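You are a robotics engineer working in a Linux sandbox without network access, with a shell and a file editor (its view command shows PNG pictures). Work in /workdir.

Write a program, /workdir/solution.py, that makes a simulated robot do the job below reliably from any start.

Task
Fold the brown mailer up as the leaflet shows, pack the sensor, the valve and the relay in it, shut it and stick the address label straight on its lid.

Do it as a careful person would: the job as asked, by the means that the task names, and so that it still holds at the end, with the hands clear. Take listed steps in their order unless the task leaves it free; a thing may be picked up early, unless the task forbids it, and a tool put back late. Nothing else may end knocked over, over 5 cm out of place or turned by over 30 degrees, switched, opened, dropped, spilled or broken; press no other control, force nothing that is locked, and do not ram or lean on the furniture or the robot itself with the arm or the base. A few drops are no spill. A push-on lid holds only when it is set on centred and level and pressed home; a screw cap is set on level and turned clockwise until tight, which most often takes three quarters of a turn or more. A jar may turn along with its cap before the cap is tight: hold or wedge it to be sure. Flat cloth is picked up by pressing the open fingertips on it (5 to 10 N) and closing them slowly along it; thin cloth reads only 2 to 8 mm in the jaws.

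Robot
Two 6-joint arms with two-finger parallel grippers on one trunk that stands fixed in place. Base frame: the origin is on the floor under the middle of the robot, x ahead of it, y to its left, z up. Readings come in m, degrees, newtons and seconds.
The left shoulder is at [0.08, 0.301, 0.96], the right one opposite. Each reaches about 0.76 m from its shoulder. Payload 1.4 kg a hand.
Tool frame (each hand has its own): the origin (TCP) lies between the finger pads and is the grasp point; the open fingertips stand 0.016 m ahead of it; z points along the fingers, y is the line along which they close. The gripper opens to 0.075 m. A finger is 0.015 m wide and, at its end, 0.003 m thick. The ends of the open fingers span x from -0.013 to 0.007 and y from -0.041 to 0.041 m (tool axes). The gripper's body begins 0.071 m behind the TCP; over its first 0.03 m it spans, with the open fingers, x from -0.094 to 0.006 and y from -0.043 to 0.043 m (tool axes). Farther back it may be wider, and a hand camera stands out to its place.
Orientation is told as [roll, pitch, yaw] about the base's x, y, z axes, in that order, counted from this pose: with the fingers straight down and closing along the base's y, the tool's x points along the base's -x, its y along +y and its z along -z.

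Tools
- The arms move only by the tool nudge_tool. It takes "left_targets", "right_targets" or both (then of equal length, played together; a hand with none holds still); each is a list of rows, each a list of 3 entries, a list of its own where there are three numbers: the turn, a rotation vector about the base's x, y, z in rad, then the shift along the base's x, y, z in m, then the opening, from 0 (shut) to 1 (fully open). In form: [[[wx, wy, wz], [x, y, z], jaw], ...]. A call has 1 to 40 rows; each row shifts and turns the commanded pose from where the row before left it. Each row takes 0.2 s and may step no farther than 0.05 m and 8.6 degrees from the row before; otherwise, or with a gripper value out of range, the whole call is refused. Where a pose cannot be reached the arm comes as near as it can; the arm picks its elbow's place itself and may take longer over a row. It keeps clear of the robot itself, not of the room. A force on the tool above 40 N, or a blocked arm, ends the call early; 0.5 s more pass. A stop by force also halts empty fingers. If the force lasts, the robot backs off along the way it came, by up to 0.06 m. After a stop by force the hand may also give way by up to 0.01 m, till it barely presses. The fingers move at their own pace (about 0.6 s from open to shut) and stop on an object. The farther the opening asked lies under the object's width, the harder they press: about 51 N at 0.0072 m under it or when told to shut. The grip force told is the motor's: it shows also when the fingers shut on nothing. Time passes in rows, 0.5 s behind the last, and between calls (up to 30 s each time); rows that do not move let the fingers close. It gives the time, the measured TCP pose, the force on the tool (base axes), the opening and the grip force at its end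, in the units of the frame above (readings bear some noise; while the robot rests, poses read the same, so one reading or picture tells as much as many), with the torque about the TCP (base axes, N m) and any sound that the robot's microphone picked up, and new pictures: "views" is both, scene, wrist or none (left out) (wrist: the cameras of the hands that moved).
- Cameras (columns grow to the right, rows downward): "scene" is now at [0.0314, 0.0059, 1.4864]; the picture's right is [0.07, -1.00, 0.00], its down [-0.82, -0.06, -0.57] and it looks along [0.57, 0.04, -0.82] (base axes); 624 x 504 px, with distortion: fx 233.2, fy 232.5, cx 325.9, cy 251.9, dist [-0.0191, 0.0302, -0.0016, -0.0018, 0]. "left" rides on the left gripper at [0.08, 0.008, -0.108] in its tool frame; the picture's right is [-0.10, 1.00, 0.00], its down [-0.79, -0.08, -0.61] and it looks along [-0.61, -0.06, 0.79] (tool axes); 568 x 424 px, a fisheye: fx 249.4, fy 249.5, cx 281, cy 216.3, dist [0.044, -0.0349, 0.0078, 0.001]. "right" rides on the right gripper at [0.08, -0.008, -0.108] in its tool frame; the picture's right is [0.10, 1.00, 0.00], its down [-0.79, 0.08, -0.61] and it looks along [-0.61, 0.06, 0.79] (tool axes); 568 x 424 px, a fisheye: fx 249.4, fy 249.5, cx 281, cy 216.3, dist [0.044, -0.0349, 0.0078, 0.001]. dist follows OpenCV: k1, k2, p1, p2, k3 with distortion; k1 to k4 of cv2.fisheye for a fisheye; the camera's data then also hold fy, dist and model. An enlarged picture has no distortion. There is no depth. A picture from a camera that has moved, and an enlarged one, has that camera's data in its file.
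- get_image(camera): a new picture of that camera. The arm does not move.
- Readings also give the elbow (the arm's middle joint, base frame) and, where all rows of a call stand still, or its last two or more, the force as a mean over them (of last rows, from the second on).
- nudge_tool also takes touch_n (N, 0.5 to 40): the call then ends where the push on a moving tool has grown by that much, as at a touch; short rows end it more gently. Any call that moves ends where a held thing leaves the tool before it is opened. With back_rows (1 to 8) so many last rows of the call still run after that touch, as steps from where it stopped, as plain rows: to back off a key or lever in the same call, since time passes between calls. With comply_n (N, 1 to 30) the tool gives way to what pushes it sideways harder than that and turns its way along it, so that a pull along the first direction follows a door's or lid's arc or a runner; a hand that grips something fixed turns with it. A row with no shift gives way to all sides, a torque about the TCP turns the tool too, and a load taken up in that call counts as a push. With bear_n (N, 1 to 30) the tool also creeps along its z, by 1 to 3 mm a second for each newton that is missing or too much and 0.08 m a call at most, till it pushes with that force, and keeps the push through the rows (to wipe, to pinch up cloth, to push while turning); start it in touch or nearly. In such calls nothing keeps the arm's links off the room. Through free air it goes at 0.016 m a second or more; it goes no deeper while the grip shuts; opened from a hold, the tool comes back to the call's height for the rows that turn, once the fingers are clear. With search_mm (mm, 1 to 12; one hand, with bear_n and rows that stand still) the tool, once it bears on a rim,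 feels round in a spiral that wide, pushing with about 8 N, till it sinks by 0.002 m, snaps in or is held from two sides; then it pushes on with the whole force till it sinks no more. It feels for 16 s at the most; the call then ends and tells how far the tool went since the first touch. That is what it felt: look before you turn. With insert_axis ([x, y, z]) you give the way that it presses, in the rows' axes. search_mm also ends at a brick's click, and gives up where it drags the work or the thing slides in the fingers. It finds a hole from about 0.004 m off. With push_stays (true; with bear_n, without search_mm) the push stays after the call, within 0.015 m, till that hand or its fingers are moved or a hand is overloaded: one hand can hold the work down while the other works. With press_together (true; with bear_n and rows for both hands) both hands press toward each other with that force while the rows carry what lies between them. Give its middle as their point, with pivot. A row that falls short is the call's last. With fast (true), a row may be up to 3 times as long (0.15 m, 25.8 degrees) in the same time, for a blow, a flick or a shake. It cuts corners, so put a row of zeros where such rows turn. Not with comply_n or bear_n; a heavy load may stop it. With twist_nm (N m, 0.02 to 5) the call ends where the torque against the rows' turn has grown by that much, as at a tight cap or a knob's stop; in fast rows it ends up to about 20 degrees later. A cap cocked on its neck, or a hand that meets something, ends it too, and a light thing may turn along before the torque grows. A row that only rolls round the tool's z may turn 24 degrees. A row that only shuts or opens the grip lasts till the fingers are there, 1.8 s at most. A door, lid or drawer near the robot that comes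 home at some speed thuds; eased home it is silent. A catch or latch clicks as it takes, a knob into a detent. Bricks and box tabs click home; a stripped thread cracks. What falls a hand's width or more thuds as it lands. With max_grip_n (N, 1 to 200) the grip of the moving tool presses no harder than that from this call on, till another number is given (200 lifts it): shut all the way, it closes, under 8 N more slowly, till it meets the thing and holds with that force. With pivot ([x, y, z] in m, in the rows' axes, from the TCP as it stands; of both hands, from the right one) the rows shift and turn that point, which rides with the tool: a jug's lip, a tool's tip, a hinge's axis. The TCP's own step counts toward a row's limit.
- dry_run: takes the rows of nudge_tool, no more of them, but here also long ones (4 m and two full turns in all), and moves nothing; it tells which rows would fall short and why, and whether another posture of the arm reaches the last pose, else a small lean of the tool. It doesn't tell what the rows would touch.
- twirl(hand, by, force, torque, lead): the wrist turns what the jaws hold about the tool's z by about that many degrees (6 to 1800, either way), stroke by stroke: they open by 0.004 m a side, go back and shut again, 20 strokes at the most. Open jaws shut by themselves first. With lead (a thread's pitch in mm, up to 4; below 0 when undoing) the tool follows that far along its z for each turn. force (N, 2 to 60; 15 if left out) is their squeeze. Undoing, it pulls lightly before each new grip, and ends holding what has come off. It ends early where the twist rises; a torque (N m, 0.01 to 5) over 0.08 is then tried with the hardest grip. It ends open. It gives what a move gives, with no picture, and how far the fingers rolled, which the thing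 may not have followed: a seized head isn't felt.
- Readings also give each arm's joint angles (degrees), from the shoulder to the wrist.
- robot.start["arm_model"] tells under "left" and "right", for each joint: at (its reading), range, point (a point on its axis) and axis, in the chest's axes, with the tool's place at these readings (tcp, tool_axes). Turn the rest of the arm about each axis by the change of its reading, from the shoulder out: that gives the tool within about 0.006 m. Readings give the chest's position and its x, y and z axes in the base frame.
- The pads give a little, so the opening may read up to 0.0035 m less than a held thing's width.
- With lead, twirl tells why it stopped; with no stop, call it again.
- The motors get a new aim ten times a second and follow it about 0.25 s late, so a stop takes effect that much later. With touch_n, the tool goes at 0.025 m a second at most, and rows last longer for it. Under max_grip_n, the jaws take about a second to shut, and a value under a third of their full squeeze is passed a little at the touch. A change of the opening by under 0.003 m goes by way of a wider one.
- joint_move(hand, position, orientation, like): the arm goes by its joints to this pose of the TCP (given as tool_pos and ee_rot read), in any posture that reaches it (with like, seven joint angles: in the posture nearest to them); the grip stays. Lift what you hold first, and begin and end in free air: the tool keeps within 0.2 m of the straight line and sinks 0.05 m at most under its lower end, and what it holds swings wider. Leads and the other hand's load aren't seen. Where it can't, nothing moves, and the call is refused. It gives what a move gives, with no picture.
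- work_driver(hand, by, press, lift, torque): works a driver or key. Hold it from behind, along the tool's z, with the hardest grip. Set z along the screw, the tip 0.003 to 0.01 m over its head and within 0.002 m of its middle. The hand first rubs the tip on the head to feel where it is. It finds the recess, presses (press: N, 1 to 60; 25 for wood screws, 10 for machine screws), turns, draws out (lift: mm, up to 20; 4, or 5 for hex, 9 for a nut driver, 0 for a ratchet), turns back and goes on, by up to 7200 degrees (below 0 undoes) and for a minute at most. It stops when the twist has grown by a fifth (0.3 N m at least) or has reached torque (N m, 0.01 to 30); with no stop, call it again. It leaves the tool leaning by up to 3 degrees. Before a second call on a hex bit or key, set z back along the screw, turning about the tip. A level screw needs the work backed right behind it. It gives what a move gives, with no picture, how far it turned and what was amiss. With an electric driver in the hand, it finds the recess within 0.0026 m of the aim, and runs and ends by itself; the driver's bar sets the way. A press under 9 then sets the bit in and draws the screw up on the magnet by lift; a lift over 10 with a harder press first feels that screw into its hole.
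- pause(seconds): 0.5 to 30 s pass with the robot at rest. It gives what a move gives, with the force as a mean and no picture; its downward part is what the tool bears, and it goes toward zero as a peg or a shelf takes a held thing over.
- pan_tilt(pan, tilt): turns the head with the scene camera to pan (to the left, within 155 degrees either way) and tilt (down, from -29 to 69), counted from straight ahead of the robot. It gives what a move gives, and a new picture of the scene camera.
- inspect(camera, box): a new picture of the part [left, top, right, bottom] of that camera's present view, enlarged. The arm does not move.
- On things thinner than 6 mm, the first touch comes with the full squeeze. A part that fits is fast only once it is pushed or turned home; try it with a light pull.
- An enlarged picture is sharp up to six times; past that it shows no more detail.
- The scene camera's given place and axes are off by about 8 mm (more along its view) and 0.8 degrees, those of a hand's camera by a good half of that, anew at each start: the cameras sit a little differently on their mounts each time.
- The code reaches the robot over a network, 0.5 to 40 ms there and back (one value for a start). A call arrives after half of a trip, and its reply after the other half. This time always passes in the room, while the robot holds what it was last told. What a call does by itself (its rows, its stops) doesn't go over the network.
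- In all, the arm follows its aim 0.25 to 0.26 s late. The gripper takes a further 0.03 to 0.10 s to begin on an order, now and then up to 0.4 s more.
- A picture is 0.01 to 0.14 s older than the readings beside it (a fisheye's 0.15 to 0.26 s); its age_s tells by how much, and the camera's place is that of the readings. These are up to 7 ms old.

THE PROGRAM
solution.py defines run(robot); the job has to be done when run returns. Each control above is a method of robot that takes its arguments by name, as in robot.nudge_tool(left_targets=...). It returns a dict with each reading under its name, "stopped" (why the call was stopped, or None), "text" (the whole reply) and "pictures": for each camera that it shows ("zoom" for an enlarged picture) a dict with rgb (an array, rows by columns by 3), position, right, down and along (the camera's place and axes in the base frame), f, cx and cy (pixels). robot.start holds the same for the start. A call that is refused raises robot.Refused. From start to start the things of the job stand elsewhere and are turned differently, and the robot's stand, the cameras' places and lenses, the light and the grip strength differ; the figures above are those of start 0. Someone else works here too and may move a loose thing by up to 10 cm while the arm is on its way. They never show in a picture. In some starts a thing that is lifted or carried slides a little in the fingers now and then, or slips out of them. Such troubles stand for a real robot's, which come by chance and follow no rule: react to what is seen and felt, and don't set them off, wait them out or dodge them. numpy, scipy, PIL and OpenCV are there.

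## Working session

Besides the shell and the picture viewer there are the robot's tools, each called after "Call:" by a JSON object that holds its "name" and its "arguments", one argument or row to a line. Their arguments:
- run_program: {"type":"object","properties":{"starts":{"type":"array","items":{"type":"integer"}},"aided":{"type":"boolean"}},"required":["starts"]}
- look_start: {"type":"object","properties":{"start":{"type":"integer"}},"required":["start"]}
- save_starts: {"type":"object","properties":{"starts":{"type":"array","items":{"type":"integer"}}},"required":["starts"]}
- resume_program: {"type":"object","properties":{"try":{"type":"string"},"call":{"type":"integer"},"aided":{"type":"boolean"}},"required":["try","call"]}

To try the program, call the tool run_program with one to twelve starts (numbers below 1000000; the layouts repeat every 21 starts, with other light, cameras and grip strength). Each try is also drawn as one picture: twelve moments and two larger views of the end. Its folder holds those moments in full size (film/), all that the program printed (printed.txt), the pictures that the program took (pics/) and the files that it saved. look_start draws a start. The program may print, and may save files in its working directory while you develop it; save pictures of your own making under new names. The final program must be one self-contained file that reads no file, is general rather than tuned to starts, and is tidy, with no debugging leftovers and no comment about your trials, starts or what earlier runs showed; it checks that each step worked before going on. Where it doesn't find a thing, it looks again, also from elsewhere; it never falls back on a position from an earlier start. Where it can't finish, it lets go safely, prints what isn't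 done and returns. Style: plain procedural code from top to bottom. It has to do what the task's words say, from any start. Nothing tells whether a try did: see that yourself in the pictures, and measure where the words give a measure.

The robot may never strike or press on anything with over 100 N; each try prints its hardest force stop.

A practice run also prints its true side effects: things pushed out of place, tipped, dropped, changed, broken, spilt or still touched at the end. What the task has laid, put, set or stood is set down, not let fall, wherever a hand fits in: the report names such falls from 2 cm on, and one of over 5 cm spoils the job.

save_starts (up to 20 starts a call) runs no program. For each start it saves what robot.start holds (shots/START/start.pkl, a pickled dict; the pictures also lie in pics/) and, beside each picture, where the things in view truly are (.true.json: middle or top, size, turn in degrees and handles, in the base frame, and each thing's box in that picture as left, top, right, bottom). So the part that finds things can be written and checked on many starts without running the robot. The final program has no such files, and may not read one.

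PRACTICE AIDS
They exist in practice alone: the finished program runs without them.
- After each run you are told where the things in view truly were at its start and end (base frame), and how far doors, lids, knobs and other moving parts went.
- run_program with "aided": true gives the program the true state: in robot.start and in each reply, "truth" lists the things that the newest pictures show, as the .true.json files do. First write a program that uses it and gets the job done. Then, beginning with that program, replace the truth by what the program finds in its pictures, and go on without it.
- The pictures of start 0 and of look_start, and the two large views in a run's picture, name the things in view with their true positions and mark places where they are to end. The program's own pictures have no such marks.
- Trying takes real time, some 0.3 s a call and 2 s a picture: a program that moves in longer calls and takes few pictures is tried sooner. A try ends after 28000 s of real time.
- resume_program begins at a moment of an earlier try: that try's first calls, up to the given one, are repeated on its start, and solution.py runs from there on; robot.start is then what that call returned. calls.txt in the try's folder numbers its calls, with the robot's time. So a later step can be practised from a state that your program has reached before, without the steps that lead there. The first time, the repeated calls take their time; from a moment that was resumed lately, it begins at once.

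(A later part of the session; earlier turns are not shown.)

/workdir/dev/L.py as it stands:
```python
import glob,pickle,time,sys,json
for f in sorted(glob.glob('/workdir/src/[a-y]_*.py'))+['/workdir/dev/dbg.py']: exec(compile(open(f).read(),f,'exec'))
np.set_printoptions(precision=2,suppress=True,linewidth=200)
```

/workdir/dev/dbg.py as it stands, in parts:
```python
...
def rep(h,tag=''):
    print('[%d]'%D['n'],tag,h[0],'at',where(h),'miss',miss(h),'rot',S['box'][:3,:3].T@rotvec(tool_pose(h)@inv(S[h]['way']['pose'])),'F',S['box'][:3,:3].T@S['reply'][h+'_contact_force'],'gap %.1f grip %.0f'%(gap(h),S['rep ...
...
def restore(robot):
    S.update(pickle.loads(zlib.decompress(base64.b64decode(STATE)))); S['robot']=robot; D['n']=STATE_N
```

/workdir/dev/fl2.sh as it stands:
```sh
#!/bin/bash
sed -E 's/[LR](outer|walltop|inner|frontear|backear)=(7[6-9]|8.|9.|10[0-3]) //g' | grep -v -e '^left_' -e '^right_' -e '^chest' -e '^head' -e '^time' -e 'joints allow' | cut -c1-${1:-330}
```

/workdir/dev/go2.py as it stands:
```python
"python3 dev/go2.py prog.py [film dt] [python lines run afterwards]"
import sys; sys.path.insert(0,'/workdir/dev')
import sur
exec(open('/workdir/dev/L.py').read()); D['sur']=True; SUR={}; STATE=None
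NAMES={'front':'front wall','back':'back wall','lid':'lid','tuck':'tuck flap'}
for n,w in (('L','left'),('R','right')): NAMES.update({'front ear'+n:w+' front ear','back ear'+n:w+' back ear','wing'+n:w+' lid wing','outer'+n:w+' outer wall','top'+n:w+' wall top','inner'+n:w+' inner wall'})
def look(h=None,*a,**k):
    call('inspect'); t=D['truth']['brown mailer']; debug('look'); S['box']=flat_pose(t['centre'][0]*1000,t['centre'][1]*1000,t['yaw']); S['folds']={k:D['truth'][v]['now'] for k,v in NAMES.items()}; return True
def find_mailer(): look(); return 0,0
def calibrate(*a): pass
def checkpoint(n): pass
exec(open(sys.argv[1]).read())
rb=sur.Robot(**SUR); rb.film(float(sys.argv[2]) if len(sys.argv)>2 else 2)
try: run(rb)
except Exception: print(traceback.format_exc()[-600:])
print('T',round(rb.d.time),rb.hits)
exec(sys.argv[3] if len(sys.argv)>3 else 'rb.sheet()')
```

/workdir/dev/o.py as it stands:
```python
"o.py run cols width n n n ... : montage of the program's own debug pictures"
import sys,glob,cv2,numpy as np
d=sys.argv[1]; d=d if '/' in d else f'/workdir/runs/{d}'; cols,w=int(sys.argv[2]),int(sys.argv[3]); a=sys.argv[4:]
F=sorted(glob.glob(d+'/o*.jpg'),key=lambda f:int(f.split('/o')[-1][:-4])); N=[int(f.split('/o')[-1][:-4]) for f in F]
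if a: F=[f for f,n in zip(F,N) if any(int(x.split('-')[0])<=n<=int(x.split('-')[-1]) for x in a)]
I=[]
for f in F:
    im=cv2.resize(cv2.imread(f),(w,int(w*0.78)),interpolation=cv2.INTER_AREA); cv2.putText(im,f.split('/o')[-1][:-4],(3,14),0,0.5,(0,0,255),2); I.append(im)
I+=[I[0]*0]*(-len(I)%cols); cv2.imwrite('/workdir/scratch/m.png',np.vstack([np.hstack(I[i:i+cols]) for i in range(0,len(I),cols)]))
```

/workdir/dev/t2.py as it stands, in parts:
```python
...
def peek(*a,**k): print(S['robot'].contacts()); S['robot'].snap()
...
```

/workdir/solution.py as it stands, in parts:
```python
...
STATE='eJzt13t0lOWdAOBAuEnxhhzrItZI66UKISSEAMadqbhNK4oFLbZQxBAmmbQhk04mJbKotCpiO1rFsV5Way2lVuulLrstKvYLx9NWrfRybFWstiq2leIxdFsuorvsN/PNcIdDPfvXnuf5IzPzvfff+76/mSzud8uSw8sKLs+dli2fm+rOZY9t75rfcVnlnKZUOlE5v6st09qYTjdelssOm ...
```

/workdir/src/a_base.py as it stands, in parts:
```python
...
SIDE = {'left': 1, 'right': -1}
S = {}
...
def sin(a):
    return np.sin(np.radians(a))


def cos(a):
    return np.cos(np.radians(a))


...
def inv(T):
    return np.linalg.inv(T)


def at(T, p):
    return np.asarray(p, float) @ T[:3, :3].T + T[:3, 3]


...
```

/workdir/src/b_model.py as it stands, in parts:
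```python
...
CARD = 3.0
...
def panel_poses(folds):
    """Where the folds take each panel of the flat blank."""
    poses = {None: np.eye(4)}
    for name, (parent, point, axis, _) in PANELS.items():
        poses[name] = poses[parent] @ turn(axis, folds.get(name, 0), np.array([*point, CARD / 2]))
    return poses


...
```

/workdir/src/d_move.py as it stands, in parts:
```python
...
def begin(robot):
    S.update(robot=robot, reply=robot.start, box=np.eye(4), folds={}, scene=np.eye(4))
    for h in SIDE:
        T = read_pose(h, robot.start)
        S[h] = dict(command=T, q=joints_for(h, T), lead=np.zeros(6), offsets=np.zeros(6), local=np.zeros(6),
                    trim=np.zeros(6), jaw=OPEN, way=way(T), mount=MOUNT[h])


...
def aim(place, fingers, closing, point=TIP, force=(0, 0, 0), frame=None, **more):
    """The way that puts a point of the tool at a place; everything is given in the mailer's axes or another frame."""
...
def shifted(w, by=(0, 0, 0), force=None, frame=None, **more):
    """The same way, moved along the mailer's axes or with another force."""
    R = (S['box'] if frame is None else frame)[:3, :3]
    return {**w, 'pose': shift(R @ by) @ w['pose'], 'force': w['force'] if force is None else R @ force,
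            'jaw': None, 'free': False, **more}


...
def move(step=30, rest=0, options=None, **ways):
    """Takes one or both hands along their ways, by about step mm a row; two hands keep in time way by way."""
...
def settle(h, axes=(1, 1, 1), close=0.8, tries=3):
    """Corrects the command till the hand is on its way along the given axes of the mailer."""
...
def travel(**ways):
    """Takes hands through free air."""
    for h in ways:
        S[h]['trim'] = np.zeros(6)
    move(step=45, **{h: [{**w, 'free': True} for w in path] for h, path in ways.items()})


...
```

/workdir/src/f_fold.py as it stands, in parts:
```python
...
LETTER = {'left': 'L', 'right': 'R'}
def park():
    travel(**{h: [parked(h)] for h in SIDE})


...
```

Call:
{"name": "resume_program", "arguments": {
  "try": "047_start1",
  "call": 235,
  "aided": true
}}

```text
start 1: the program ran to its end; ended at 530 s after 60 calls; force stops 0; side effects: none; picture: runs/048_start1/film.png
truly, at the start (base frame, m): brown mailer middle [0.411, 0.009, 0.741], turned -79.0 degrees; sensor middle [0.532, 0.277, 0.748], turned 169.0 degrees; brown mailer inside top [0.415, 0.01, 0.743], turned -79.0 degrees; valve middle [0.412, 0.402, 0.749], turned -170.0 degrees; relay middle [0.496, 0.401, 0.75], turned -95.0 degrees; address label middle [0.513, -0.358, 0.815], turned -112.0 degrees; brown mailer left inner wall middle [0.375, 0.203, 0.741], turned to 0.0 degrees (shut 90.0, open 0.0); brown mailer left wall top middle [0.381, 0.168, 0.741], turned to 0.0 degrees (shut 90.0, open 0.0); brown mailer left outer wall middle [0.388, 0.133, 0.741], turned to -0.0 degrees (shut 90.0, open 0.0); brown mailer left front ear middle [0.301, 0.107, 0.741], turned to -0.0 degrees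 (shut 90.0, open 0.0); brown mailer left back ear middle [0.478, 0.14, 0.741], turned to 0.0 degrees (shut 90.0, open 0.0); label feeder middle [0.548, -0.372, 0.777], turned -112.0 degrees; brown mailer left lid wing middle [0.57, 0.147, 0.741], turned to 0.0 degrees (shut 90.0, open 0.0); brown mailer front wall middle [0.321, -0.008, 0.741], turned to 0.0 degrees (shut 90.0, open 0.0); brown mailer right inner wall middle [0.447, -0.185, 0.741], turned to 0.0 degrees (shut 90.0, open 0.0); brown mailer back wall middle [0.501, 0.026, 0.741], turned to -0.0 degrees (shut 90.0, open 0.0)
truly, at the end (base frame, m): brown mailer middle [0.362, -0.018, 0.741], turned -74.0 degrees; sensor middle [0.532, 0.277, 0.748], turned 169.0 degrees; brown mailer inside top [0.365, -0.017, 0.743], turned -74.0 degrees; valve middle [0.412, 0.402, 0.749], turned -170.0 degrees; relay middle [0.496, 0.401, 0.75], turned -95.0 degrees; address label middle [0.513, -0.358, 0.815], turned -112.0 degrees; label feeder middle [0.548, -0.372, 0.777], turned -112.0 degrees; brown mailer left lid wing middle [0.372, 0.087, 0.861], turned to 49.1 degrees (shut 90.0, open 0.0); brown mailer right wall top middle [0.386, -0.104, 0.807], turned to 84.4 degrees (shut 90.0, open 0.0); brown mailer right front ear middle [0.355, -0.113, 0.772], turned to 89.5 degrees (shut 90.0, open 0.0); brown mailer right lid wing middle [0.415, -0.082, 0.86], turned to 103.3 degrees (shut 90.0, open 0.0); brown mailer right outer wall middle [0.387, -0.108, 0.774], turned to 89.6 degrees (shut 90.0, open 0.0); brown mailer right inner wall middle [0.385, -0.101, 0.775], turned to 94.9 degrees (shut 90.0, open 0.0); brown mailer left wall top middle [0.337, 0.069, 0.807], turned to 87.8 degrees (shut 90.0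, open 0.0); brown mailer right back ear middle [0.421, -0.094, 0.775], turned to 89.5 degrees (shut 90.0, open 0.0); brown mailer left outer wall middle [0.336, 0.072, 0.774], turned to 89.6 degrees (shut 90.0, open 0.0)
truly, parts that move: brown mailer left inner wall turns from 90 (shut) to 0 (open) degrees: 0 at the start, 0 to 102.7 on the way, 91.6 at the end; brown mailer left wall top turns from 90 (shut) to 0 (open) degrees: 0 at the start, 0 to 87.8 on the way, 87.8 at the end; brown mailer left outer wall turns from 90 (shut) to 0 (open) degrees: -0 at the start, -0 to 90.3 on the way, 89.6 at the end; brown mailer left front ear turns from 90 (shut) to 0 (open) degrees: -0 at the start, -0 to 89.6 on the way, 89.5 at the end; brown mailer left back ear turns from 90 (shut) to 0 (open) degrees: 0 at the start, 0 to 90.8 on the way, 89.5 at the end; brown mailer left lid wing turns from 90 (shut) to 0 (open) degrees: 0 at the start, -0.8 to 115.9 on the way, 49.1 at the end; brown mailer front wall turns from 90 (shut) to 0 (open) degrees: 0 at the start, 0 to 91.2 on the way, 90.8 at the end; brown mailer right inner wall turns from 90 (shut) to 0 (open) degrees: 0 at the start, 0 to 104.4 on the way, 94.9 at the end
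turned l at [-51.6  60.3 218.2] miss [-13.6  15.3  32.7] rot [  0.4 -10.1   6. ] F [-1.1  1.   2.8] gap 3.8 grip 0
[263] turned | Rlidwing=172 lid=18 tuckflap=12 Llidwing=64 Rwalltop=82 back=84 Rbackear=90 Rinner=98 Router=90 Rfrontear=90 box[30. 15. 13.] y3 t7
  ! 264 ['stopped in row 1 (left hand): the held thing left the tool; the commanded pose is now the measured one']
[269] bent l at [-39.1  38.5 142.3] miss [-14.1  11.2 -23.1] rot [2.  4.7 2. ] F [0.1 1.5 1.4] gap 47.6 grip 1
[270] bent | Rlidwing=172 Llidwing=64 lid=4 tuckflap=9 Lwalltop=87 back=84 Rwalltop=82 Rbackear=90 Lbackear=90 Rinner=98 box[27.  6.  5.] y-0 t2
[272] let go | Rlidwing=104 Rwalltop=82 Rbackear=90 Router=90 Rinner=98 Rfrontear=90 lid=9 tuckflap=4 back=84 Llidwing=64 box[29. -1.  1.] y2 t0
[273] look None [ 0.2  5.   0.6  0.   0.  -0.  -0.   0.   0.   0.   0. ] 0.26 | Rlidwing=104 Rwalltop=82 Rbackear=90 Router=90 Rinner=98 Rfrontear=90 lid=9 tuckflap=4 back=84 Llidwing=64 box[29. -1.  1.] y2 t0
CHECKPOINT bent call 273 t 496.4
[282] (30, 78, 1) l at [-29.6 -31.2 147.4] miss [-4.6  7.1 -8.2] rot [ 2.3  2.2 -0. ] F [-0.6  1.3  1.2] gap 65.3 grip 0
[283] swung | Rfrontear=90 Llidwing=64 Rwalltop=82 Rinner=97 Router=90 lid=14 front=91 tuckflap=4 Rbackear=90 Lwalltop=87 box[ 22. -22.   2.] y12 t0
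[284] (52, 112, -1) l at [-26.7 -44.4 104. ] miss [-1.7  1.3  4.6] rot [ 0.7 -0.2  0.1] F [-0.6  0.2  3.1] gap 47.0 grip 0
[285] swung | Rfrontear=90 Llidwing=33 Rwalltop=84 Rinner=96 Router=90 Lwalltop=87 lid=29 front=91 Rlidwing=103 Rbackear=90 box[ 28. -37.   1.] y20 t0
[286] (67, 112, -1) l at [-21.9 -42.9  82.4] miss [ 3.1  7.8 11. ] rot [ 2.1 -1.8  0. ] F [-2.4 -1.9  6.9] gap 47.2 grip 0
[287] swung | Rfrontear=90 Llidwing=26 Rwalltop=84 Lwalltop=87 Rinner=96 Router=90 lid=40 Rlidwing=103 front=91 Linner=92 box[ 28. -36.   1.] y20 t0
[288] 72 l at [-26.3  -1.6 107.4] miss [-1.3 11.2 15.8] rot [ 3.6 -1.2  1.1] F [-4.8 -0.9  5.6] gap 75.0 grip 0
[289] 72 | Llidwing=44 Rfrontear=90 Lwalltop=87 Rwalltop=84 Rinner=96 Router=90 Lbackear=90 front=91 Linner=92 Louter=90 box[ 33. -43.   3.] y23 t1
[290] 90 l at [-22.6  -4.6  80.1] miss [ 2.4 12.6 11.6] rot [-0.5 -2.8  3.3] F [-3.   1.8 18.4] gap 74.5 grip 0
[291] 90 | Llidwing=49 Rfrontear=90 Lwalltop=88 Rinner=95 Rwalltop=84 Router=90 Lbackear=91 Linner=92 front=91 Louter=90 box[ 50. -49.   1.] y23 t0
[295] end | Llidwing=49 Rwalltop=84 Rfrontear=90 Rlidwing=103 Router=90 Rinner=95 Lwalltop=88 Rbackear=90 Louter=90 box[  6. -23.   1.] y11 t0
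```

```bash
cd /workdir; cat runs/048_start1/printed.txt | dev/fl2.sh 260 | head -30; python3 dev/o.py 048_start1 4 400
```

```text
[236] look None [ 0.  -0.1 -0.  -0.  -0.  -0.   0.   0.  -0.  -0.3  0.3] 0.72 | box[-7. -8.  1.] y1 t0
[243] pinch l at [-115.1   75.3  136.2] miss [0.9 0.1 0.7] rot [ 0.2  0.2 -0.4] F [-1.5  1.9  0. ] gap 2.0 grip 58
[243] pinch r at [115.1  76.7 138.9] miss [-0.9  1.5  3.4] rot [-0.  -0.2 -0.4] F [0.6 0.7 0.9] gap 2.2 grip 58
[244] pinch | Llidwing=-1 box[-6. -7.  2.] y1 t1
[245] turned l at [-64.9  49.4 141. ] miss [3.8 4.2 1.9] rot [-0.2 -0.8 -1.1] F [-1.4  1.   4.3] gap 2.0 grip 58
[245] turned r at [110.9  50.6 136.4] miss [ 2.7 -3.4 -1.6] rot [-0.9  0.  -1.1] F [1.2 0.8 3.5] gap 2.2 grip 58
[246] turned | Llidwing=116 Rlidwing=38 lid=13 box[ -9. -21.  16.] y-2 t15
[247] back l at [-102.7   52.9  138.7] miss [-0.9  4.7 -0. ] rot [0.2 0.  0.2] F [-0.1 -1.2  3.3] gap 2.0 grip 58
[247] back r at [103.9  47.8 138.5] miss [ 2.1 -0.4 -0.2] rot [-0.5 -0.2 -2. ] F [-0.1 -2.7  5.6] gap 2.2 grip 58
[250] look None [ 0.5 -8.3  0.9 -0.  -0.   0.   0.  -0.   0.   0.8  0.8  0.4] 0.76 | Llidwing=54 Rlidwing=54 box[ -7. -16.   1.] y2 t0
[251] swept l at [-54.1  37.5 131.1] miss [ 1.7 -6.4  0.3] rot [-0.2 -0.3 -1.4] F [-4.2 -3.4  1.5] gap 33.5 grip 0
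[251] swept r at [ 49.3  37.2 132.8] miss [-6.5 -6.7  2.1] rot [-0.5  1.3  1.1] F [ 4.   2.4 -0.4] gap 30.8 grip 0
[252] swept | Rlidwing=150 Llidwing=92 back=83 box[ 21. -11.   2.] y0 t0
[253] flat l at [-58.   68.8 124.7] miss [-3.2 -1.3 -3.3] rot [ 0.   0.8 -0.4] F [ 1.3 -3.6 -0.2] gap 0.1 grip 39
[253] flat r at [ 49.2  68.5 135.9] miss [-5.6 -1.6  7.9] rot [0.3 2.  0.5] F [-2.5 -3.2  1.3] gap 9.9 grip 58
[254] flat | Rlidwing=172 Llidwing=65 tuckflap=-3 back=83 box[34. -8.  6.] y4 t3
CHECKPOINT wings call 255 t 465.9
[256] look None [ 0.2 -2.1  2.2 -0.  -0.   0.   0.  -0.   0.  -0.6] 0.31 | Rlidwing=172 tuckflap=-3 back=83 Llidwing=65 box[33. -7.  5.] y4 t2
[262] turned l at [-51.6  60.3 218.2] miss [-13.6  15.3  32.7] rot [  0.4 -10.1   6. ] F [-1.1  1.   2.8] gap 3.8 grip 0
[263] turned | Rlidwing=172 lid=18 tuckflap=12 Llidwing=64 back=84 box[30. 15. 13.] y3 t7
  ! 264 ['stopped in row 1 (left hand): the held thing left the tool; the commanded pose is now the measured one']
[269] bent l at [-39.1  38.5 142.3] miss [-14.1  11.2 -23.1] rot [2.  4.7 2. ] F [0.1 1.5 1.4] gap 47.6 grip 1
[270] bent | Rlidwing=172 Llidwing=64 lid=4 tuckflap=9 back=84 box[27.  6.  5.] y-0 t2
[272] let go | Rlidwing=104 lid=9 tuckflap=4 back=84 Llidwing=64 box[29. -1.  1.] y2 t0
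[273] look None [ 0.2  5.   0.6  0.   0.  -0.  -0.   0.   0.   0.   0. ] 0.26 | Rlidwing=104 lid=9 tuckflap=4 back=84 Llidwing=64 box[29. -1.  1.] y2 t0
CHECKPOINT bent call 273 t 496.4
[282] (30, 78, 1) l at [-29.6 -31.2 147.4] miss [-4.6  7.1 -8.2] rot [ 2.3  2.2 -0. ] F [-0.6  1.3  1.2] gap 65.3 grip 0
[283] swung | Llidwing=64 lid=14 front=91 tuckflap=4 box[ 22. -22.   2.] y12 t0
[284] (52, 112, -1) l at [-26.7 -44.4 104. ] miss [-1.7  1.3  4.6] rot [ 0.7 -0.2  0.1] F [-0.6  0.2  3.1] gap 47.0 grip 0
[285] swung | Llidwing=33 lid=29 front=91 Rlidwing=103 box[ 28. -37.   1.] y20 t0
```

View /workdir/scratch/m.png

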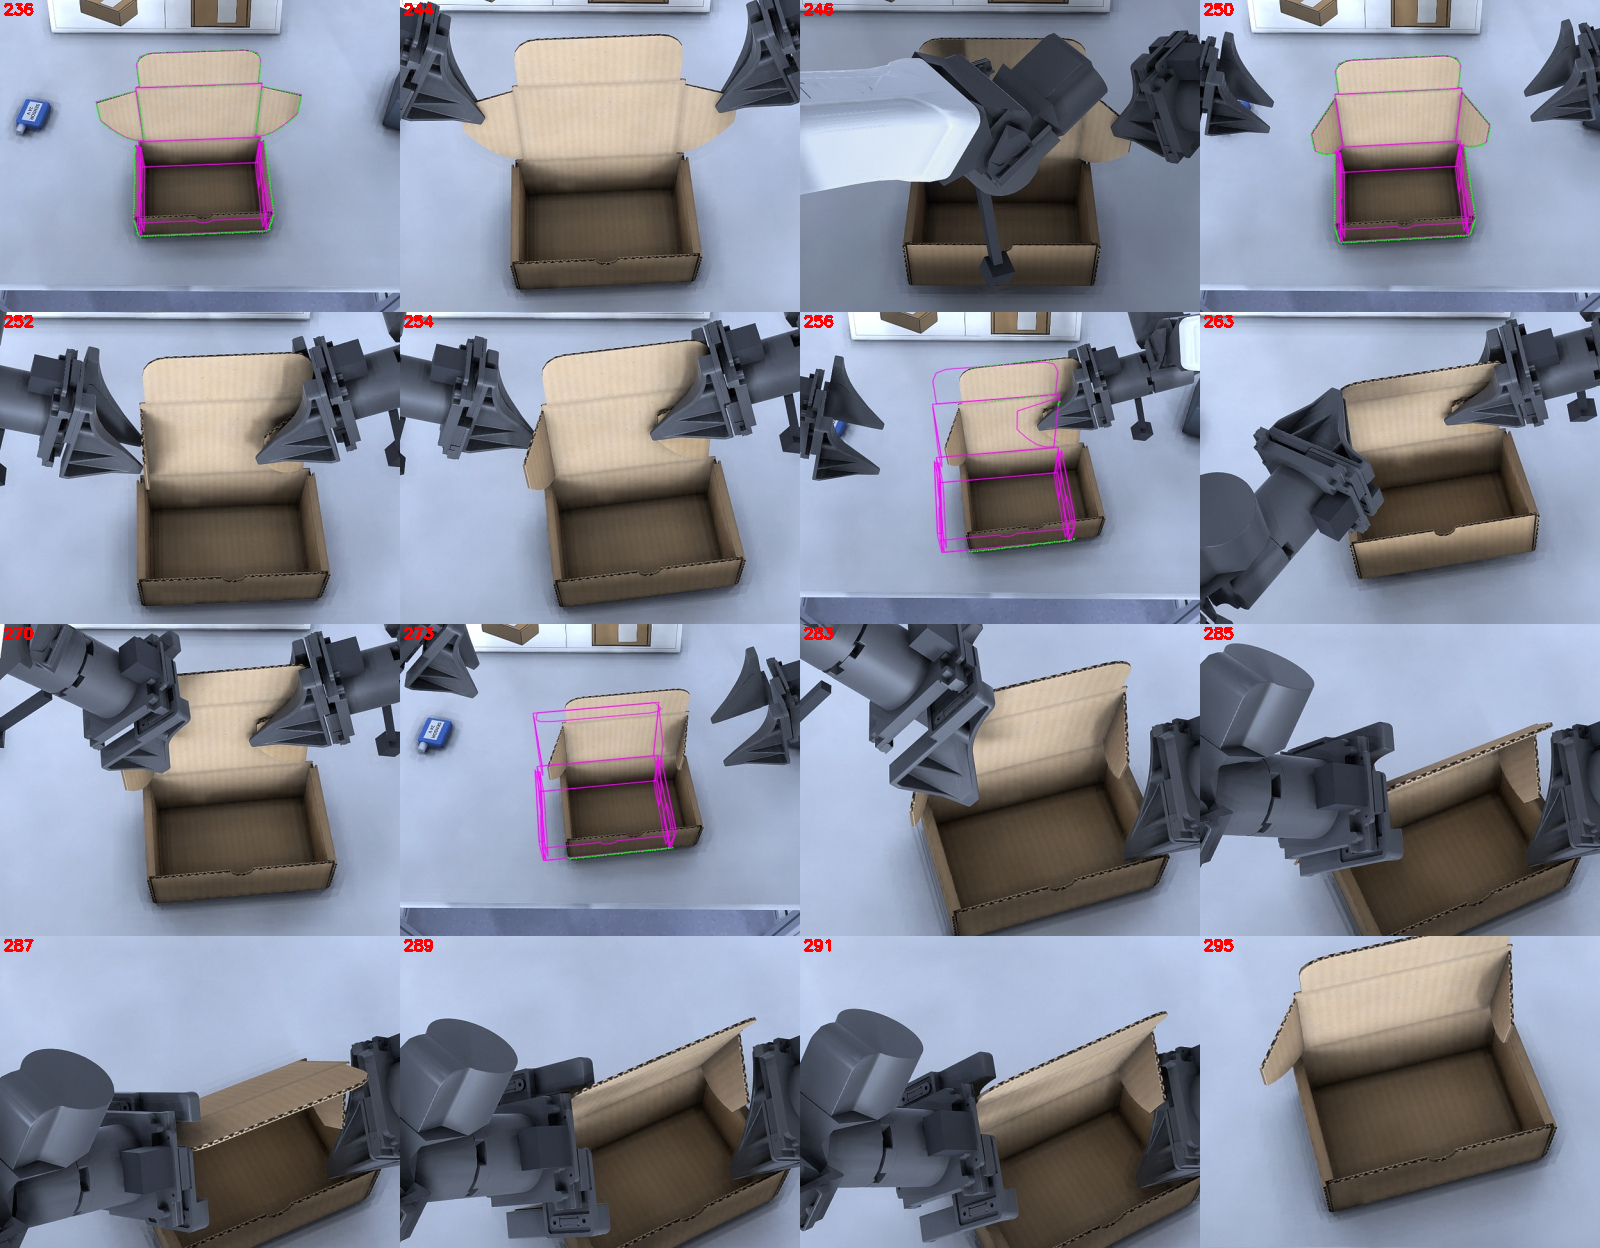

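```bash
cd /workdir; cp src/h_lid.py scratch/h_lid_old.py; cat dev/sur.py
```

```text
"""Offline stand-in for the robot and the blank (own rough model)."""
import numpy as np, mujoco, cv2, copy
from scipy.spatial.transform import Rotation as Rot
from scipy.spatial import ConvexHull
K={}; exec(open('/workdir/dev/core2.py').read(),K)
ik,fk,chain,R0=K['ik'],K['fk'],K['chain'],K['R0']
KP=np.array([80,80,80,10,10,10.]); KD=np.array([5,5,5,1.0,0.8,0.5]); FR=np.radians(K['BAND'])*KP
def rect(x0,x1,y0,y1): return [(x0,y0),(x1,y0),(x1,y1),(x0,y1)]
def panels():
    P=[('floor',None,None,None,0,[rect(-93,93,-59,59)])]
    P+=[('front wall','floor',(0,-59),(-1,0),180,[rect(-90,90,-123.5,-60.5)]),('back wall','floor',(0,59),(1,0),180,[rect(-90,90,60.5,123.5)]),
        ('lid','back wall',(0,124),(1,0),165,[rect(-82.7,82.7,125,239)]),
        ('tuck flap','lid',(0,239),(1,0),155,[[(-77.5,240),(77.5,240),(77.5,281),(72,294),(60,299),(-60,299),(-72,294),(-77.5,281)]])]
    for s,n in ((-1,'left'),(1,'right')):
        m=lambda L:[(s*x,y) for x,y in L]; ax=(0,-s)
        ear=[(91,62.5),(141,62.5),(144,66),(144,107),(120,119.5),(91,121)]
        P+=[(n+' front ear','front wall',(s*90,0),ax,58,[m([(x,-y) for x,y in ear])]),(n+' back ear','back wall',(s*90,0),ax,58,[m(ear)]),
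            (n+' outer wall','floor',(s*93,0),ax,121,[m([(94.5,-59),(99,-60.5),(158.5,-60.5),(158.5,60.5),(99,60.5),(94.5,59)])]),
            (n+' wall top',n+' outer wall',(s*158.5,0),ax,113,[m(rect(158.5,165,-56.5,56.5))]),
            (n+' inner wall',n+' wall top',(s*165,0),ax,113,[m([(165,-56.5),(227.7,-53.7),(227.7,53.7),(165,56.5)])]),
            (n+' lid wing','lid',(s*82.7,0),ax,107,[m([(83.5,126),(95,128),(108,136),(123,153),(138,176),(138,214.5),(83.5,233)])])]
    return P
PAN=panels()
def fmt(a): return ' '.join('%.6g'%x for x in np.ravel(a))
def quat(R): return fmt(np.roll(Rot.from_matrix(R).as_quat(),1))
def cyl(a,b,r,n=10):
    a,b=np.array(a,float),np.array(b,float); d=(b-a)/np.linalg.norm(b-a); u=np.cross(d,[.3,.5,.8]); u/=np.linalg.norm(u); v=np.cross(d,u)
    t=np.arange(n)*2*np.pi/n; c=r*(np.outer(np.cos(t),u)+np.outer(np.sin(t),v)); return np.vstack([a+c,b+c])
def box(x0,x1,y0,y1,z0,z1): return np.array([(x,y,z) for x in(x0,x1) for y in(y0,y1) for z in(z0,z1)],float)
def sec(z,x0,x1,y0,y1): return [(x,y,z) for x in(x0,x1) for y in(y0,y1)]
FSEC=[sec(16,-6,6,0,2.5),sec(-8,-27,6.5,0.5,7),sec(-24,-43,7,2,15),sec(-46,-72,7,3.5,29),sec(-62,-96,7,4,29)]
class Refused(Exception): pass
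class Robot:
    Refused=Refused
    def __init__(s,pose=(0.37,0,-90),k=0.0075,mu_t=0.47,mu_f=1.0,mu_c=0.35,offs=None,angles={},q0=None,dens=0.5,parts=(),imp=100):
        s.mesh=[]; s.col=[]
        def geom(V,col,extra='',name=None):
            s.mesh.append(np.array(V,float)/1000); s.col.append(col); i=len(s.mesh)-1
            return f'<geom type="mesh" mesh="m{i}" name="{name or "g"}#{i}" {extra}/>'
        def arm(h):
            g=K['SIGN'][h]; ct='contype="%d" conaffinity="%d" priority="2" friction="%g 0.005 0.0001" condim="4"'%((2,5,mu_f) if g>0 else (4,3,mu_f))
            J=lambda i,ax:f'<joint name="{h}{i}" axis="{fmt(ax)}" damping="{KD[i]}" frictionloss="{FR[i]}" armature="{0.03 if i<3 else 0.004}" solreffriction="0.004 1" solimpfriction="0.99 0.999 0.001"/>'
            Bd=lambda p,m:f'<body pos="{fmt(np.array(p)/1000)}" gravcomp="1">'+f'<inertial pos="0 0 0" mass="{m}" diaginertia="0.002 0.002 0.002"/>'
            dk,wh=(70,70,80),(225,225,235)
            x=Bd((60,300*g,960),0.3)+J(0,(0,0,-g))+Bd((20,0,0),0.8)+J(1,(0,1,0))+geom(cyl((0,0,0),(0,0,264),38),wh,ct,h+' upper')
            x+=Bd((0,0,264),1.0)+J(2,(0,1,0))+geom(cyl((40,0,55),(245,0,60),32),wh,ct,h+' forearm')
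            x+=Bd((245,0,60),0.5)+J(3,(0,1,0))+geom(cyl((0,-35,0),(0,35,0),32),dk,ct,h+' j4')+geom(cyl((JM[0],0,-74),(JM[1],0,-74),32),dk,ct,h+' j5')+geom(cyl((10,0,0),(JM[0]+15,0,-60),26),dk,ct,h+' j45')
            x+=Bd((0,0,-74),0.35)+J(4,(g,0,0))+Bd((0,0,0),0.4)+J(5,(0,0,g))
            x+=f'<body name="{h}tcp" pos="{fmt(R0@[0.044,0,0.1663])}" quat="{quat(R0)}" gravcomp="1"><inertial pos="-0.04 0 -0.1" mass="0.4" diaginertia="0.001 0.001 0.001"/>'
            x+=geom(cyl((-44,0,-84),(-44,0,-192),31),dk,ct,h+' wrist')+geom(box(-96,7,-45,45,-84,-62),dk,ct,h+' palm')+geom(box(-94,-72,-17,17,-110,-84),dk,ct,h+' palm2')
            x+=geom(cyl((75,0,-120),(102,0,-120),14,6),(60,60,160),ct,h+' cam')+geom(box(0,80,-5,5,-126,-118),(60,60,160),ct,h+' post')
            for f in(1,-1):
                x+=f'<body gravcomp="1"><inertial pos="0 0 -0.03" mass="0.06" diaginertia="1e-4 1e-4 1e-4"/><joint name="{h}f{f}" type="slide" axis="0 {f} 0" damping="60" armature="0.5" range="0 0.0375"/>'
                for a,b in zip(FSEC,FSEC[1:]): x+=geom(np.array(a+b)*[1,f,1],(50,50,55) if f>0 else (100,60,60),ct,h+(' tip' if a is FSEC[0] else ' finger'))
                x+='</body>'
            return x+'</body>'*7
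        def pan(name):
            n,par,o,ax,w,polys=next(p for p in PAN if p[0]==name)
            x=f'<body name="{n}" pos="{pose[0]} {pose[1]} 0.7415" euler="0 0 {np.radians(pose[2])}"><freejoint/>' if par is None else f'<body name="{n}"><joint name="{n}" pos="{o[0]/1000} {o[1]/1000} 0" axis="{ax[0]} {ax[1]} 0" stiffness="{k*w}" damping="{k*w*0.01}" armature="2e-5" range="-1.0 3.0"/>'
            for pl in polys: x+=geom([(a,b,z) for a,b in pl for z in(-1.5,1.5)],(190,150,100),f'density="{dens/0.003}" contype="1" conaffinity="15" friction="{mu_c}"',n)
            return x+''.join(pan(p[0]) for p in PAN if p[1]==name)+'</body>'
        JM=(30,92)
        body=arm('left')+arm('right')+pan('floor')
        for nm,size,p,yaw,col in parts:
            body+=f'<body name="{nm}" pos="{p[0]} {p[1]} {0.74+size[2]/2000}" euler="0 0 {np.radians(yaw)}"><freejoint/>'+geom(box(-size[0]/2,size[0]/2,-size[1]/2,size[1]/2,-size[2]/2,size[2]/2),col,'mass="0.04" contype="1" conaffinity="15" friction="0.5"',nm)+'</body>'
        xml=f'''<mujoco><compiler angle="radian"/><option timestep="0.002" integrator="implicitfast" cone="elliptic" impratio="{imp}"><flag multiccd="enable"/></option>
<default><geom solref="0.005 1" solimp="0.95 0.99 0.001"/></default><asset>{''.join(f'<mesh name="m{i}" vertex="{fmt(V)}"/>' for i,V in enumerate(s.mesh))}</asset>
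<worldbody><geom name="table#" type="plane" size="1 1 1" pos="0 0 0.74" contype="8" conaffinity="7" priority="1" friction="{mu_t}"/>{body}</worldbody>
<contact>{''.join(f'<exclude body1="{n} outer wall" body2="{n} inner wall"/>' for n in('left','right'))}</contact>
<equality>{''.join(f'<joint joint1="{h}f1" joint2="{h}f-1" solref="0.004 1"/>' for h in('left','right'))}</equality>
<actuator>{''.join(''.join(f'<position joint="{h}{i}" kp="{KP[i]}"/>' for i in range(6))+''.join(f'<position joint="{h}f{f}" kp="14000" forcerange="-51 51"/>' for f in(1,-1)) for h in('left','right'))}</actuator></mujoco>'''
        s.m=m=mujoco.MjModel.from_xml_string(xml); s.d=d=mujoco.MjData(m)
        s.off=np.array([0,0,90,90,90,0.]); s.offs=offs or {h:np.zeros(6) for h in('left','right')}
        s.qa={h:m.joint(h+'0').qposadr[0] for h in('left','right')}; s.cmd={}; s.jaw={}; s.jt={}; s.qt={}
        for h in s.qa:
            s.cmd[h]=(np.array([0.30,0.33*K['SIGN'][h],0.955]),R0.copy()); s.qt[h]=ik(h,*s.cmd[h]); s.jaw[h]=s.jt[h]=1.
            d.qpos[s.qa[h]:s.qa[h]+8]=np.r_[np.radians(s.qt[h]-s.off+s.offs[h]),0.0375,0.0375]
        s.hn=[p[0] for p in PAN[1:]]; s.ha=np.array([m.joint(n).qposadr[0] for n in s.hn]); s.latched=set(); s.hj=np.array([m.joint(n).id for n in s.hn]); s.k0=m.jnt_stiffness[s.hj].copy(); s.amax=np.array([max(12.5,(abs(angles.get(n,0))+7)/0.56) for n in s.hn])
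        for n,a in angles.items(): d.qpos[m.joint(n).qposadr[0]]=m.qpos_spring[m.joint(n).qposadr[0]]=np.radians(a)
        s.frames=[]; s.fdt=None; s.hits={}; s.calls=0; s.hull=[ConvexHull(m.mesh_vert[m.mesh_vertadr[i]:m.mesh_vertadr[i]+m.mesh_vertnum[i]]) for i in range(m.nmesh)]
        s.tick(10); s.start=s.read()
    def save(s): return copy.deepcopy((s.d.qpos.copy(),s.d.qvel.copy(),s.m.qpos_spring.copy(),s.amax,s.cmd,s.jaw,s.jt,s.qt,s.latched,s.d.time))
    def load(s,st):
        s.d.qpos[:],s.d.qvel[:],s.m.qpos_spring[:],s.amax,s.cmd,s.jaw,s.jt,s.qt,s.latched,s.d.time=copy.deepcopy(st); s.tick(1); s.start=s.read()
    def tick(s,n,goal=None):
        m,d=s.m,s.d; goal=goal or {h:ik(h,*s.cmd[h]) for h in s.qa}
        for _ in range(n):
            for j,h in enumerate(s.qa):
                s.qt[h]=s.qt[h]+(goal[h]-s.qt[h])*0.15; s.jt[h]+=np.clip(s.jaw[h]-s.jt[h],-0.033,0.033)
                d.ctrl[8*j:8*j+8]=np.r_[np.radians(s.qt[h]-s.off+s.offs[h]),[s.jt[h]*0.0375-(0.0036 if s.jt[h]<0.005 else 0)]*2]
            mujoco.mj_step(m,d,10)
            a=np.degrees(d.qpos[s.ha]); r=np.degrees(m.qpos_spring[s.ha]); el=0.44*s.amax+7; r2=np.clip(r,np.minimum(a-np.maximum(el,0.44*a+7),1e9),a+el)
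            m.qpos_spring[s.ha]=np.radians(r2); s.amax=np.maximum(s.amax,abs(a)); m.jnt_stiffness[s.hj]=s.k0*np.minimum(1,(12.5+s.hard*(s.amax-12.5))/(0.44*s.amax+7))
            for n_ in('left','right'):
                i=[s.hn.index(n_+x) for x in(' outer wall',' wall top',' inner wall')]
                if n_ not in s.latched and a[i[1]]+a[i[2]]>176 and abs(a[i[0]]-90)<6: s.latched.add(n_); s.sound=True
                if n_ in s.latched:
                    m.qpos_spring[s.ha[i]]=np.pi/2
                    for x in i: m.jnt_stiffness[m.joint(s.hn[x]).id]=3.
            f=np.zeros(6)
            if int(d.time*50+.5)%3==0:
              for i in range(d.ncon):
                g=sorted(m.geom(x).name.split('#')[0] for x in d.contact.geom[i])
                if any(x.split()[-1] in('upper','forearm','j4','j5','j45','wrist','palm','palm2','cam','post','finger') for x in g):
                    mujoco.mj_contactForce(m,d,i,f); key=' / '.join(g)
                    if f[0]>0.3: s.warn(key,f[0])
            if s.fdt and d.time>=s.fnext: s.snap(); s.fnext=d.time+s.fdt
    sound=False; hard=0.0
    def film(s,dt): s.fdt=dt; s.fnext=s.d.time; s.frames=[]
    def snap(s,tag=''): s.frames.append((s.d.geom_xpos.copy(),s.d.geom_xmat.copy(),'%.1f %s'%(s.d.time,tag)))
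    def q(s,h): return np.degrees(s.d.qpos[s.qa[h]:s.qa[h]+6])+s.off-s.offs[h]
    def force(s,h):
        P,ax,p,R=chain(h,s.q(h)); J=np.cross(ax,p-P); v=s.m.joint(h+'0').dofadr[0]; return np.r_[-np.linalg.lstsq(J,KP*np.radians(s.qt[h]-s.q(h))-KD*s.d.qvel[v:v+6],rcond=None)[0],0,0,0]
    def read(s,stopped=None):
        r=dict(time=round(s.d.time,1),stopped=stopped,text='sound: click' if s.sound else '',pictures={}); s.sound=False
        for h in s.qa:
            p,R=fk(h,s.q(h)); r[h+'_tool_pos']=p; r[h+'_ee_rot']=Rot.from_matrix(R@R0).as_euler('xyz',degrees=True); w=s.force(h)
            r[h+'_contact_force']=w[:3]; r[h+'_gripper_force']=abs(s.d.actuator_force[8*(h=='right')+6]); r[h+'_wrist_torque']=w[3:]; r[h+'_finger_gap']=2*s.d.qpos[s.qa[h]+6]
        b=s.d.body('floor'); M=b.xmat.reshape(3,3)
        r['truth']=[dict(name='brown mailer',centre=list(b.xpos.round(4).astype(float)),yaw=round(float(np.degrees(np.arctan2(M[1,0],M[0,0]))),1),tilt=round(float(np.degrees(np.arccos(min(1,M[2,2]))))))]+[dict(name='brown mailer '+n,now=round(float(np.degrees(a)),1)) for n,a in zip(s.hn,s.d.qpos[s.ha])]
        return r
    def nudge_tool(s,left_targets=None,right_targets=None,**kw):
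        T={h:t for h,t in(('left',left_targets),('right',right_targets)) if t}; s.calls+=1
        if 'max_grip_n' in kw:
            for h in T:
                for f in (6,7): s.m.actuator_forcerange[8*(h=='right')+f]=np.array([-1,1])*min(51,kw['max_grip_n'])
        for i in range(len(next(iter(T.values())))):
            for _ in range(5):
                for h in T:
                    w,t,s.jaw[h]=T[h][i]; s.cmd[h]=(s.cmd[h][0]+np.array(t)/5,K['rv'](np.array(w)/5)@s.cmd[h][1])
                s.tick(2)
            s.guard()
            if max(np.linalg.norm(s.force(h)[:3]) for h in T)>40:
                for h in T: s.cmd[h]=fk(h,s.q(h))
                s.tick(25); return s.read('force')
        s.tick(28); return s.read()
    def guard(s):
        if not hasattr(s,'d2'): s.d2=mujoco.MjData(s.m); s.gg={h:[g for g in range(s.m.ngeom) if s.m.geom_contype[g]==c and s.m.geom(g).name.split('#')[0].split()[-1] not in('tip','finger')] for h,c in(('left',2),('right',4))}
        d=s.d2; m=s.m
        for h in s.qa:
            q=ik(h,*s.cmd[h]); d.qpos[s.qa[h]:s.qa[h]+6]=np.radians(q-s.off); p,R=fk(h,s.q(h))
            o=max(np.linalg.norm(p-s.cmd[h][0])/0.11,np.degrees(Rot.from_matrix(R@s.cmd[h][1].T).magnitude())/22)
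            if o>1 and np.linalg.norm(s.d.qvel[m.joint(h+'0').dofadr[0]:][:6])<0.3: s.warn('BLOCK '+h,o)
            mg=min((q-K['LO']).min(),(K['HI']-q).min())
            if mg<2: s.warn('LIMIT %s q%d'%(h,np.argmin(np.minimum(q-K['LO'],K['HI']-q))+1),2-mg)
        for a in s.gg['left']:
            for b in s.gg['right']:
                if np.linalg.norm(d.geom_xpos[a]-d.geom_xpos[b])<m.geom_rbound[a]+m.geom_rbound[b]+0.02:
                    x=mujoco.mj_geomDistance(m,d,a,b,0.03,None)
                    if x<0.008 and x!=0: s.warn('GUARD '+m.geom(a).name.split('#')[0]+'/'+m.geom(b).name.split('#')[0],8-1000*x)
        for h in s.qa:
            for g in s.gg[h]:
                P=s.hull[m.geom_dataid[g]].points@d.geom_xmat[g].reshape(3,3).T+d.geom_xpos[g]; k=(abs(P[:,1])<0.2)&(P[:,2]<1.0)
                if k.any() and P[k,0].min()<s.bodyx: s.warn('BODY '+m.geom(g).name.split('#')[0],1000*(s.bodyx-P[k,0].min()))
    bodyx=0.16
    def warn(s,k,v):
        if v>s.hits.get(k,(0,))[0]: s.hits[k]=(round(float(v),1),round(s.d.time))
    def pause(s,seconds): s.tick(int(min(seconds,2)*50)); return s.read()
    def inspect(s,**kw): return s.read()
    get_image=inspect
    def draw(s,fr,az,el,c,sc,W=400,H=330):
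        xp,xm,tag=fr; v=np.array([K['cd'](el)*K['cd'](az),K['cd'](el)*K['sd'](az),-K['sd'](el)]); r=np.cross(v,[0,0,1.]); r/=np.linalg.norm(r); dn=np.cross(v,r)
        im=np.full((H,W,3),205,'u1'); zb=np.full((H,W),1e9,'f4'); Lg=-v*0.6+[0.2,0.3,0.7]
        for g in range(1,s.m.ngeom):
            i=s.m.geom_dataid[g]; hl=s.hull[i]; M=xm[g].reshape(3,3); P=(hl.points@M.T+xp[g]-c)@np.array([r,dn,v]).T*sc+[W/2,H/2,0]; N=hl.equations[:,:3]@M.T
            for t,n in zip(hl.simplices,N):
                if n@v>-1e-3: continue
                Q=P[t]; x0,y0=np.maximum(Q[:,:2].min(0).astype(int)-1,0); x1,y1=np.minimum(Q[:,:2].max(0).astype(int)+2,[W,H])
                if x1<=x0 or y1<=y0: continue
                mk=np.zeros((y1-y0,x1-x0),'u1'); cv2.fillConvexPoly(mk,((Q[:,:2]-[x0,y0])*16).astype('i4'),1,8,4)
                z=np.clip(Q[0,2]-((np.arange(x0,x1)[None]-Q[0,0])*(n@r)+(np.arange(y0,y1)[:,None]-Q[0,1])*(n@dn))/(n@v),Q[:,2].min(),Q[:,2].max())
                ok=(mk>0)&(z<zb[y0:y1,x0:x1]); zb[y0:y1,x0:x1][ok]=z[ok]; im[y0:y1,x0:x1][ok]=np.clip(np.array(s.col[i])*(0.65+0.45*(n@Lg)),0,255)
        e=np.zeros((H,W),bool); e[1:]|=abs(np.diff(zb,axis=0))>6; e[:,1:]|=abs(np.diff(zb,axis=1))>6; im[e]=(im[e]*0.35).astype('u1')
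        cv2.putText(im,tag,(3,13),0,0.45,(200,0,0)); return im
    def sheet(s,views=((0,35),),c=(0.37,0,0.83),sc=850,cols=4,n=12,out='/workdir/scratch/m.png',**kw):
        F=s.frames if len(s.frames)<=n else [s.frames[int(i)] for i in np.linspace(0,len(s.frames)-1,n)]
        I=[s.draw(f,*v,np.array(c),sc,**kw) for f in F for v in views]; I+=[I[0]*0]*(-len(I)%cols)
        cv2.imwrite(out,np.vstack([np.hstack(I[i:i+cols]) for i in range(0,len(I),cols)])[...,::-1])
def contacts(s,thr=0.4):
    f=np.zeros(6); o={}
    for i in range(s.d.ncon):
        g=' / '.join(sorted(s.m.geom(x).name.split('#')[0] for x in s.d.contact.geom[i])); mujoco.mj_contactForce(s.m,s.d,i,f)
        if f[0]>thr and 'table' not in g: o[g]=round(o.get(g,0)+float(f[0]),1)
    return o
Robot.contacts=contacts
```

```bash
cd /workdir; cat > src/h_lid.py <<'EOF'
# ---------------------------------------------------------------- shutting the lid

def panel(name, lid, **more):
    """The pose of a panel with the lid at an angle from upright; the back wall comes along as far as upright."""
    back = np.clip(90 + lid, min(S['folds']['back'], 89), 90)
    return S['box'] @ panel_poses({**S['folds'], 'back': back, 'lid': lid + 90 - back, **more})[name]


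def lid_angle():
    return S['folds']['back'] + S['folds'].get('lid', 0) - 90


def backed(w, by, **more):
    """The same way, drawn back along the fingers."""
    return shifted(w, -by * Z, np.zeros(3), frame=w['pose'], **more)


def on_wing(h, lid, wing, down=0):
    """The way that pinches a wing of the lid."""
    s, name = SIDE[h], 'wing' + LETTER[h]
    w = aim([-121 * s, 198, CARD / 2], [s * sin(33), -cos(33), 0], -s * Z, frame=panel(name, lid, **{name: wing}), jaw=0)
    return {**w, 'force': -down * Z}


def fold_wings():
    """Turns both wings square to the lid, and swings the lid by them till the side walls hold them."""
    lid = lid_angle()
    grasps = {h: on_wing(h, lid, 0) for h in SIDE}
    travel(**{h: [shifted(backed(w, 70), -40 * SIDE[h] * X, jaw=36), backed(w, 40)] for h, w in grasps.items()})
    move(step=12, **{h: [backed(w, 0)] for h, w in grasps.items()})
    for h in SIDE:
        settle(h, close=1.5, tries=2)
    move(rest=2, **{h: [w] for h, w in grasps.items()})
    rep('left', 'pinch'); rep('right', 'pinch'); peek('pinch', c=(0, 40, 110), half=200)
    move(step=12, **{h: [on_wing(h, lid, a) for a in range(0, 101, 20)] for h in SIDE})
    rep('left', 'turned'); rep('right', 'turned'); peek('turned', c=(0, 40, 110), half=200)
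    move(step=8, **{h: [on_wing(h, a, 100, min(a / 8, 2.5)) for a in (2, 12, 24)] for h in SIDE})
    rep('left', 'swung'); rep('right', 'swung'); peek('swung', c=(0, 40, 110), half=200)
    move(step=8, **{h: [on_wing(h, 32, 97, 2.5), on_wing(h, 42, 92, 2.5)] for h in SIDE})
    rep('left', 'swung'); rep('right', 'swung'); peek('swung', c=(0, 40, 110), half=200)
    free = {h: backed(on_wing(h, 42, 92), 0, jaw=22) for h in SIDE}
    move(step=14, **{h: [{**w, 'jaw': 0}, w, w, w, shifted(w, [0, -35, 45])] for h, w in free.items()})
    move(step=30, **{h: [shifted(w, [-70 * SIDE[h], -40, 80])] for h, w in free.items()})
    S['folds'].update(back=90, lid=38, wingL=88, wingR=88)


def on_rim(h):
    """The way of shut fingers that hold the box down by the top of a side wall."""
    s = SIDE[h]
    return aim([-90.5 * s, -32, 69.5], [s * sin(42), 0.25, -cos(42)], -X, [0, -2.5 * s, 16], -14 * Z, jaw=0)


def on_tuck(lid, tuck, push=0, drag=0, clear=0):
    """The way of the left hand's shut fingers on the tuck flap's outer face."""
    T = inv(S['box']) @ panel('tuck', lid, tuck=tuck)
    lean = np.interp(lid + tuck, [40, 90, 170], [0, 10, 22])
    return aim(at(T, [-22, 239 + 44, -0.5 - clear]), [0.35, sin(lean), -cos(lean)], Y, [0, 1.5, 16], T[:3, :3] @ [0, drag, push], jaw=0)
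EOF
cat > dev/e26.py <<'EOF'
A={'front wall':90,'back wall':84}
for n in('left','right'): A.update({n+' '+k:90 for k in('back ear','front ear','outer wall','wall top','inner wall')})
SUR=dict(pose=(0.387,0.0,-87),angles=A,mu_f=0.8,mu_c=0.45)
def run(robot):
    if STATE: restore(robot)
    else: begin(robot); look(); park()
    look(moved=4,unsure={'back':3,'lid':3})
    fold_wings(); park(); look(moved=10,unsure={'lid':8,'tuck':3}); checkpoint('wings')
EOF
python3 dev/go2.py dev/e26.py 1 "rb.sheet(views=((-70,15),),n=24,cols=6,W=260,H=220,sc=600,c=(0.36,0,0.89))" | dev/fl2.sh
```

```text
[1] look | front=90 back=83 box[387.   0. 742.] y-87 t0
[3] look | front=90 back=83 box[-0.  1.  2.] y0 t0
[6] pinch l at [-127.49   84.1   142.84] miss [-6.49  8.76  3.31] rot [1.87 1.21 1.16] F [-2.64  0.34  5.78] gap -0.0 grip 50
[6] pinch r at [127.18  80.67 141.73] miss [6.18 5.32 2.2 ] rot [ 1.35 -1.2  -0.72] F [1.51 2.16 0.29] gap -0.4 grip 48
[7] pinch | front=90 back=85 Llidwing=-1 Rlidwing=2 box[-7.  9.  3.] y-0 t1
[8] turned l at [-86.82  34.33 143.57] miss [-10.77  -3.57  -0.44] rot [-1.43  0.88  1.24] F [-6.04 -2.63  4.36] gap 1.9 grip 51
[8] turned r at [ 96.34  49.08 153.25] miss [20.29 11.19  9.25] rot [ 2.47 -2.88 -2.39] F [ 6.89 -2.23  5.81] gap -2.5 grip 33
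[9] turned | front=90 back=88 lid=-1 tuckflap=-12 Llidwing=114 Rlidwing=4 box[-29.  -6.   2.] y-13 t0
[10] swung l at [-91.25  -2.11 124.03] miss [-15.2    3.44   5.27] rot [1.35 0.44 3.18] F [-4.73  0.54  7.31] gap 2.2 grip 51
[10] swung r at [ 89.61  15.73 153.71] miss [13.56 21.28 34.94] rot [ 7.4   0.57 -5.63] F [3.47 3.92 7.76] gap -2.5 grip 33
[11] swung | front=90 back=85 lid=31 tuckflap=-5 Llidwing=110 Rlidwing=6 box[-28.  -8.   6.] y-9 t3
[12] swung l at [-95.57 -19.28  95.75] miss [-14.21  -0.32  -0.13] rot [ 0.88 -0.13  3.1 ] F [-3.35 -1.28  7.93] gap 1.7 grip 51
[12] swung r at [ 93.33  -2.33 133.38] miss [11.97 16.63 37.5 ] rot [ 7.22  5.66 -6.9 ] F [ 5.43  1.04 14.53] gap -2.5 grip 33
[13] swung | front=90 back=82 lid=65 tuckflap=-4 Llidwing=98 Rlidwing=10 box[-24. -17.  18.] y-3 t11
[17] look | front=90 back=89 lid=34 Llidwing=87 box[-35. -38.   2.] y-12 t0
T 25 {'LIMIT right q4': (1.5, 5), 'left finger / left lid wing': (24.1, 7), 'right finger / right lid wing': (34.6, 10), 'left finger / tuck flap': (7.1, 11), 'right finger / tuck flap': (7.6, 14), 'right palm / tuck flap': (11.5, 11), 'GUARD left j5/right j5': (29.9, 11), 'left j5 / right j5': (6.8, 13), 'BODY left j4': (61.9, 
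```

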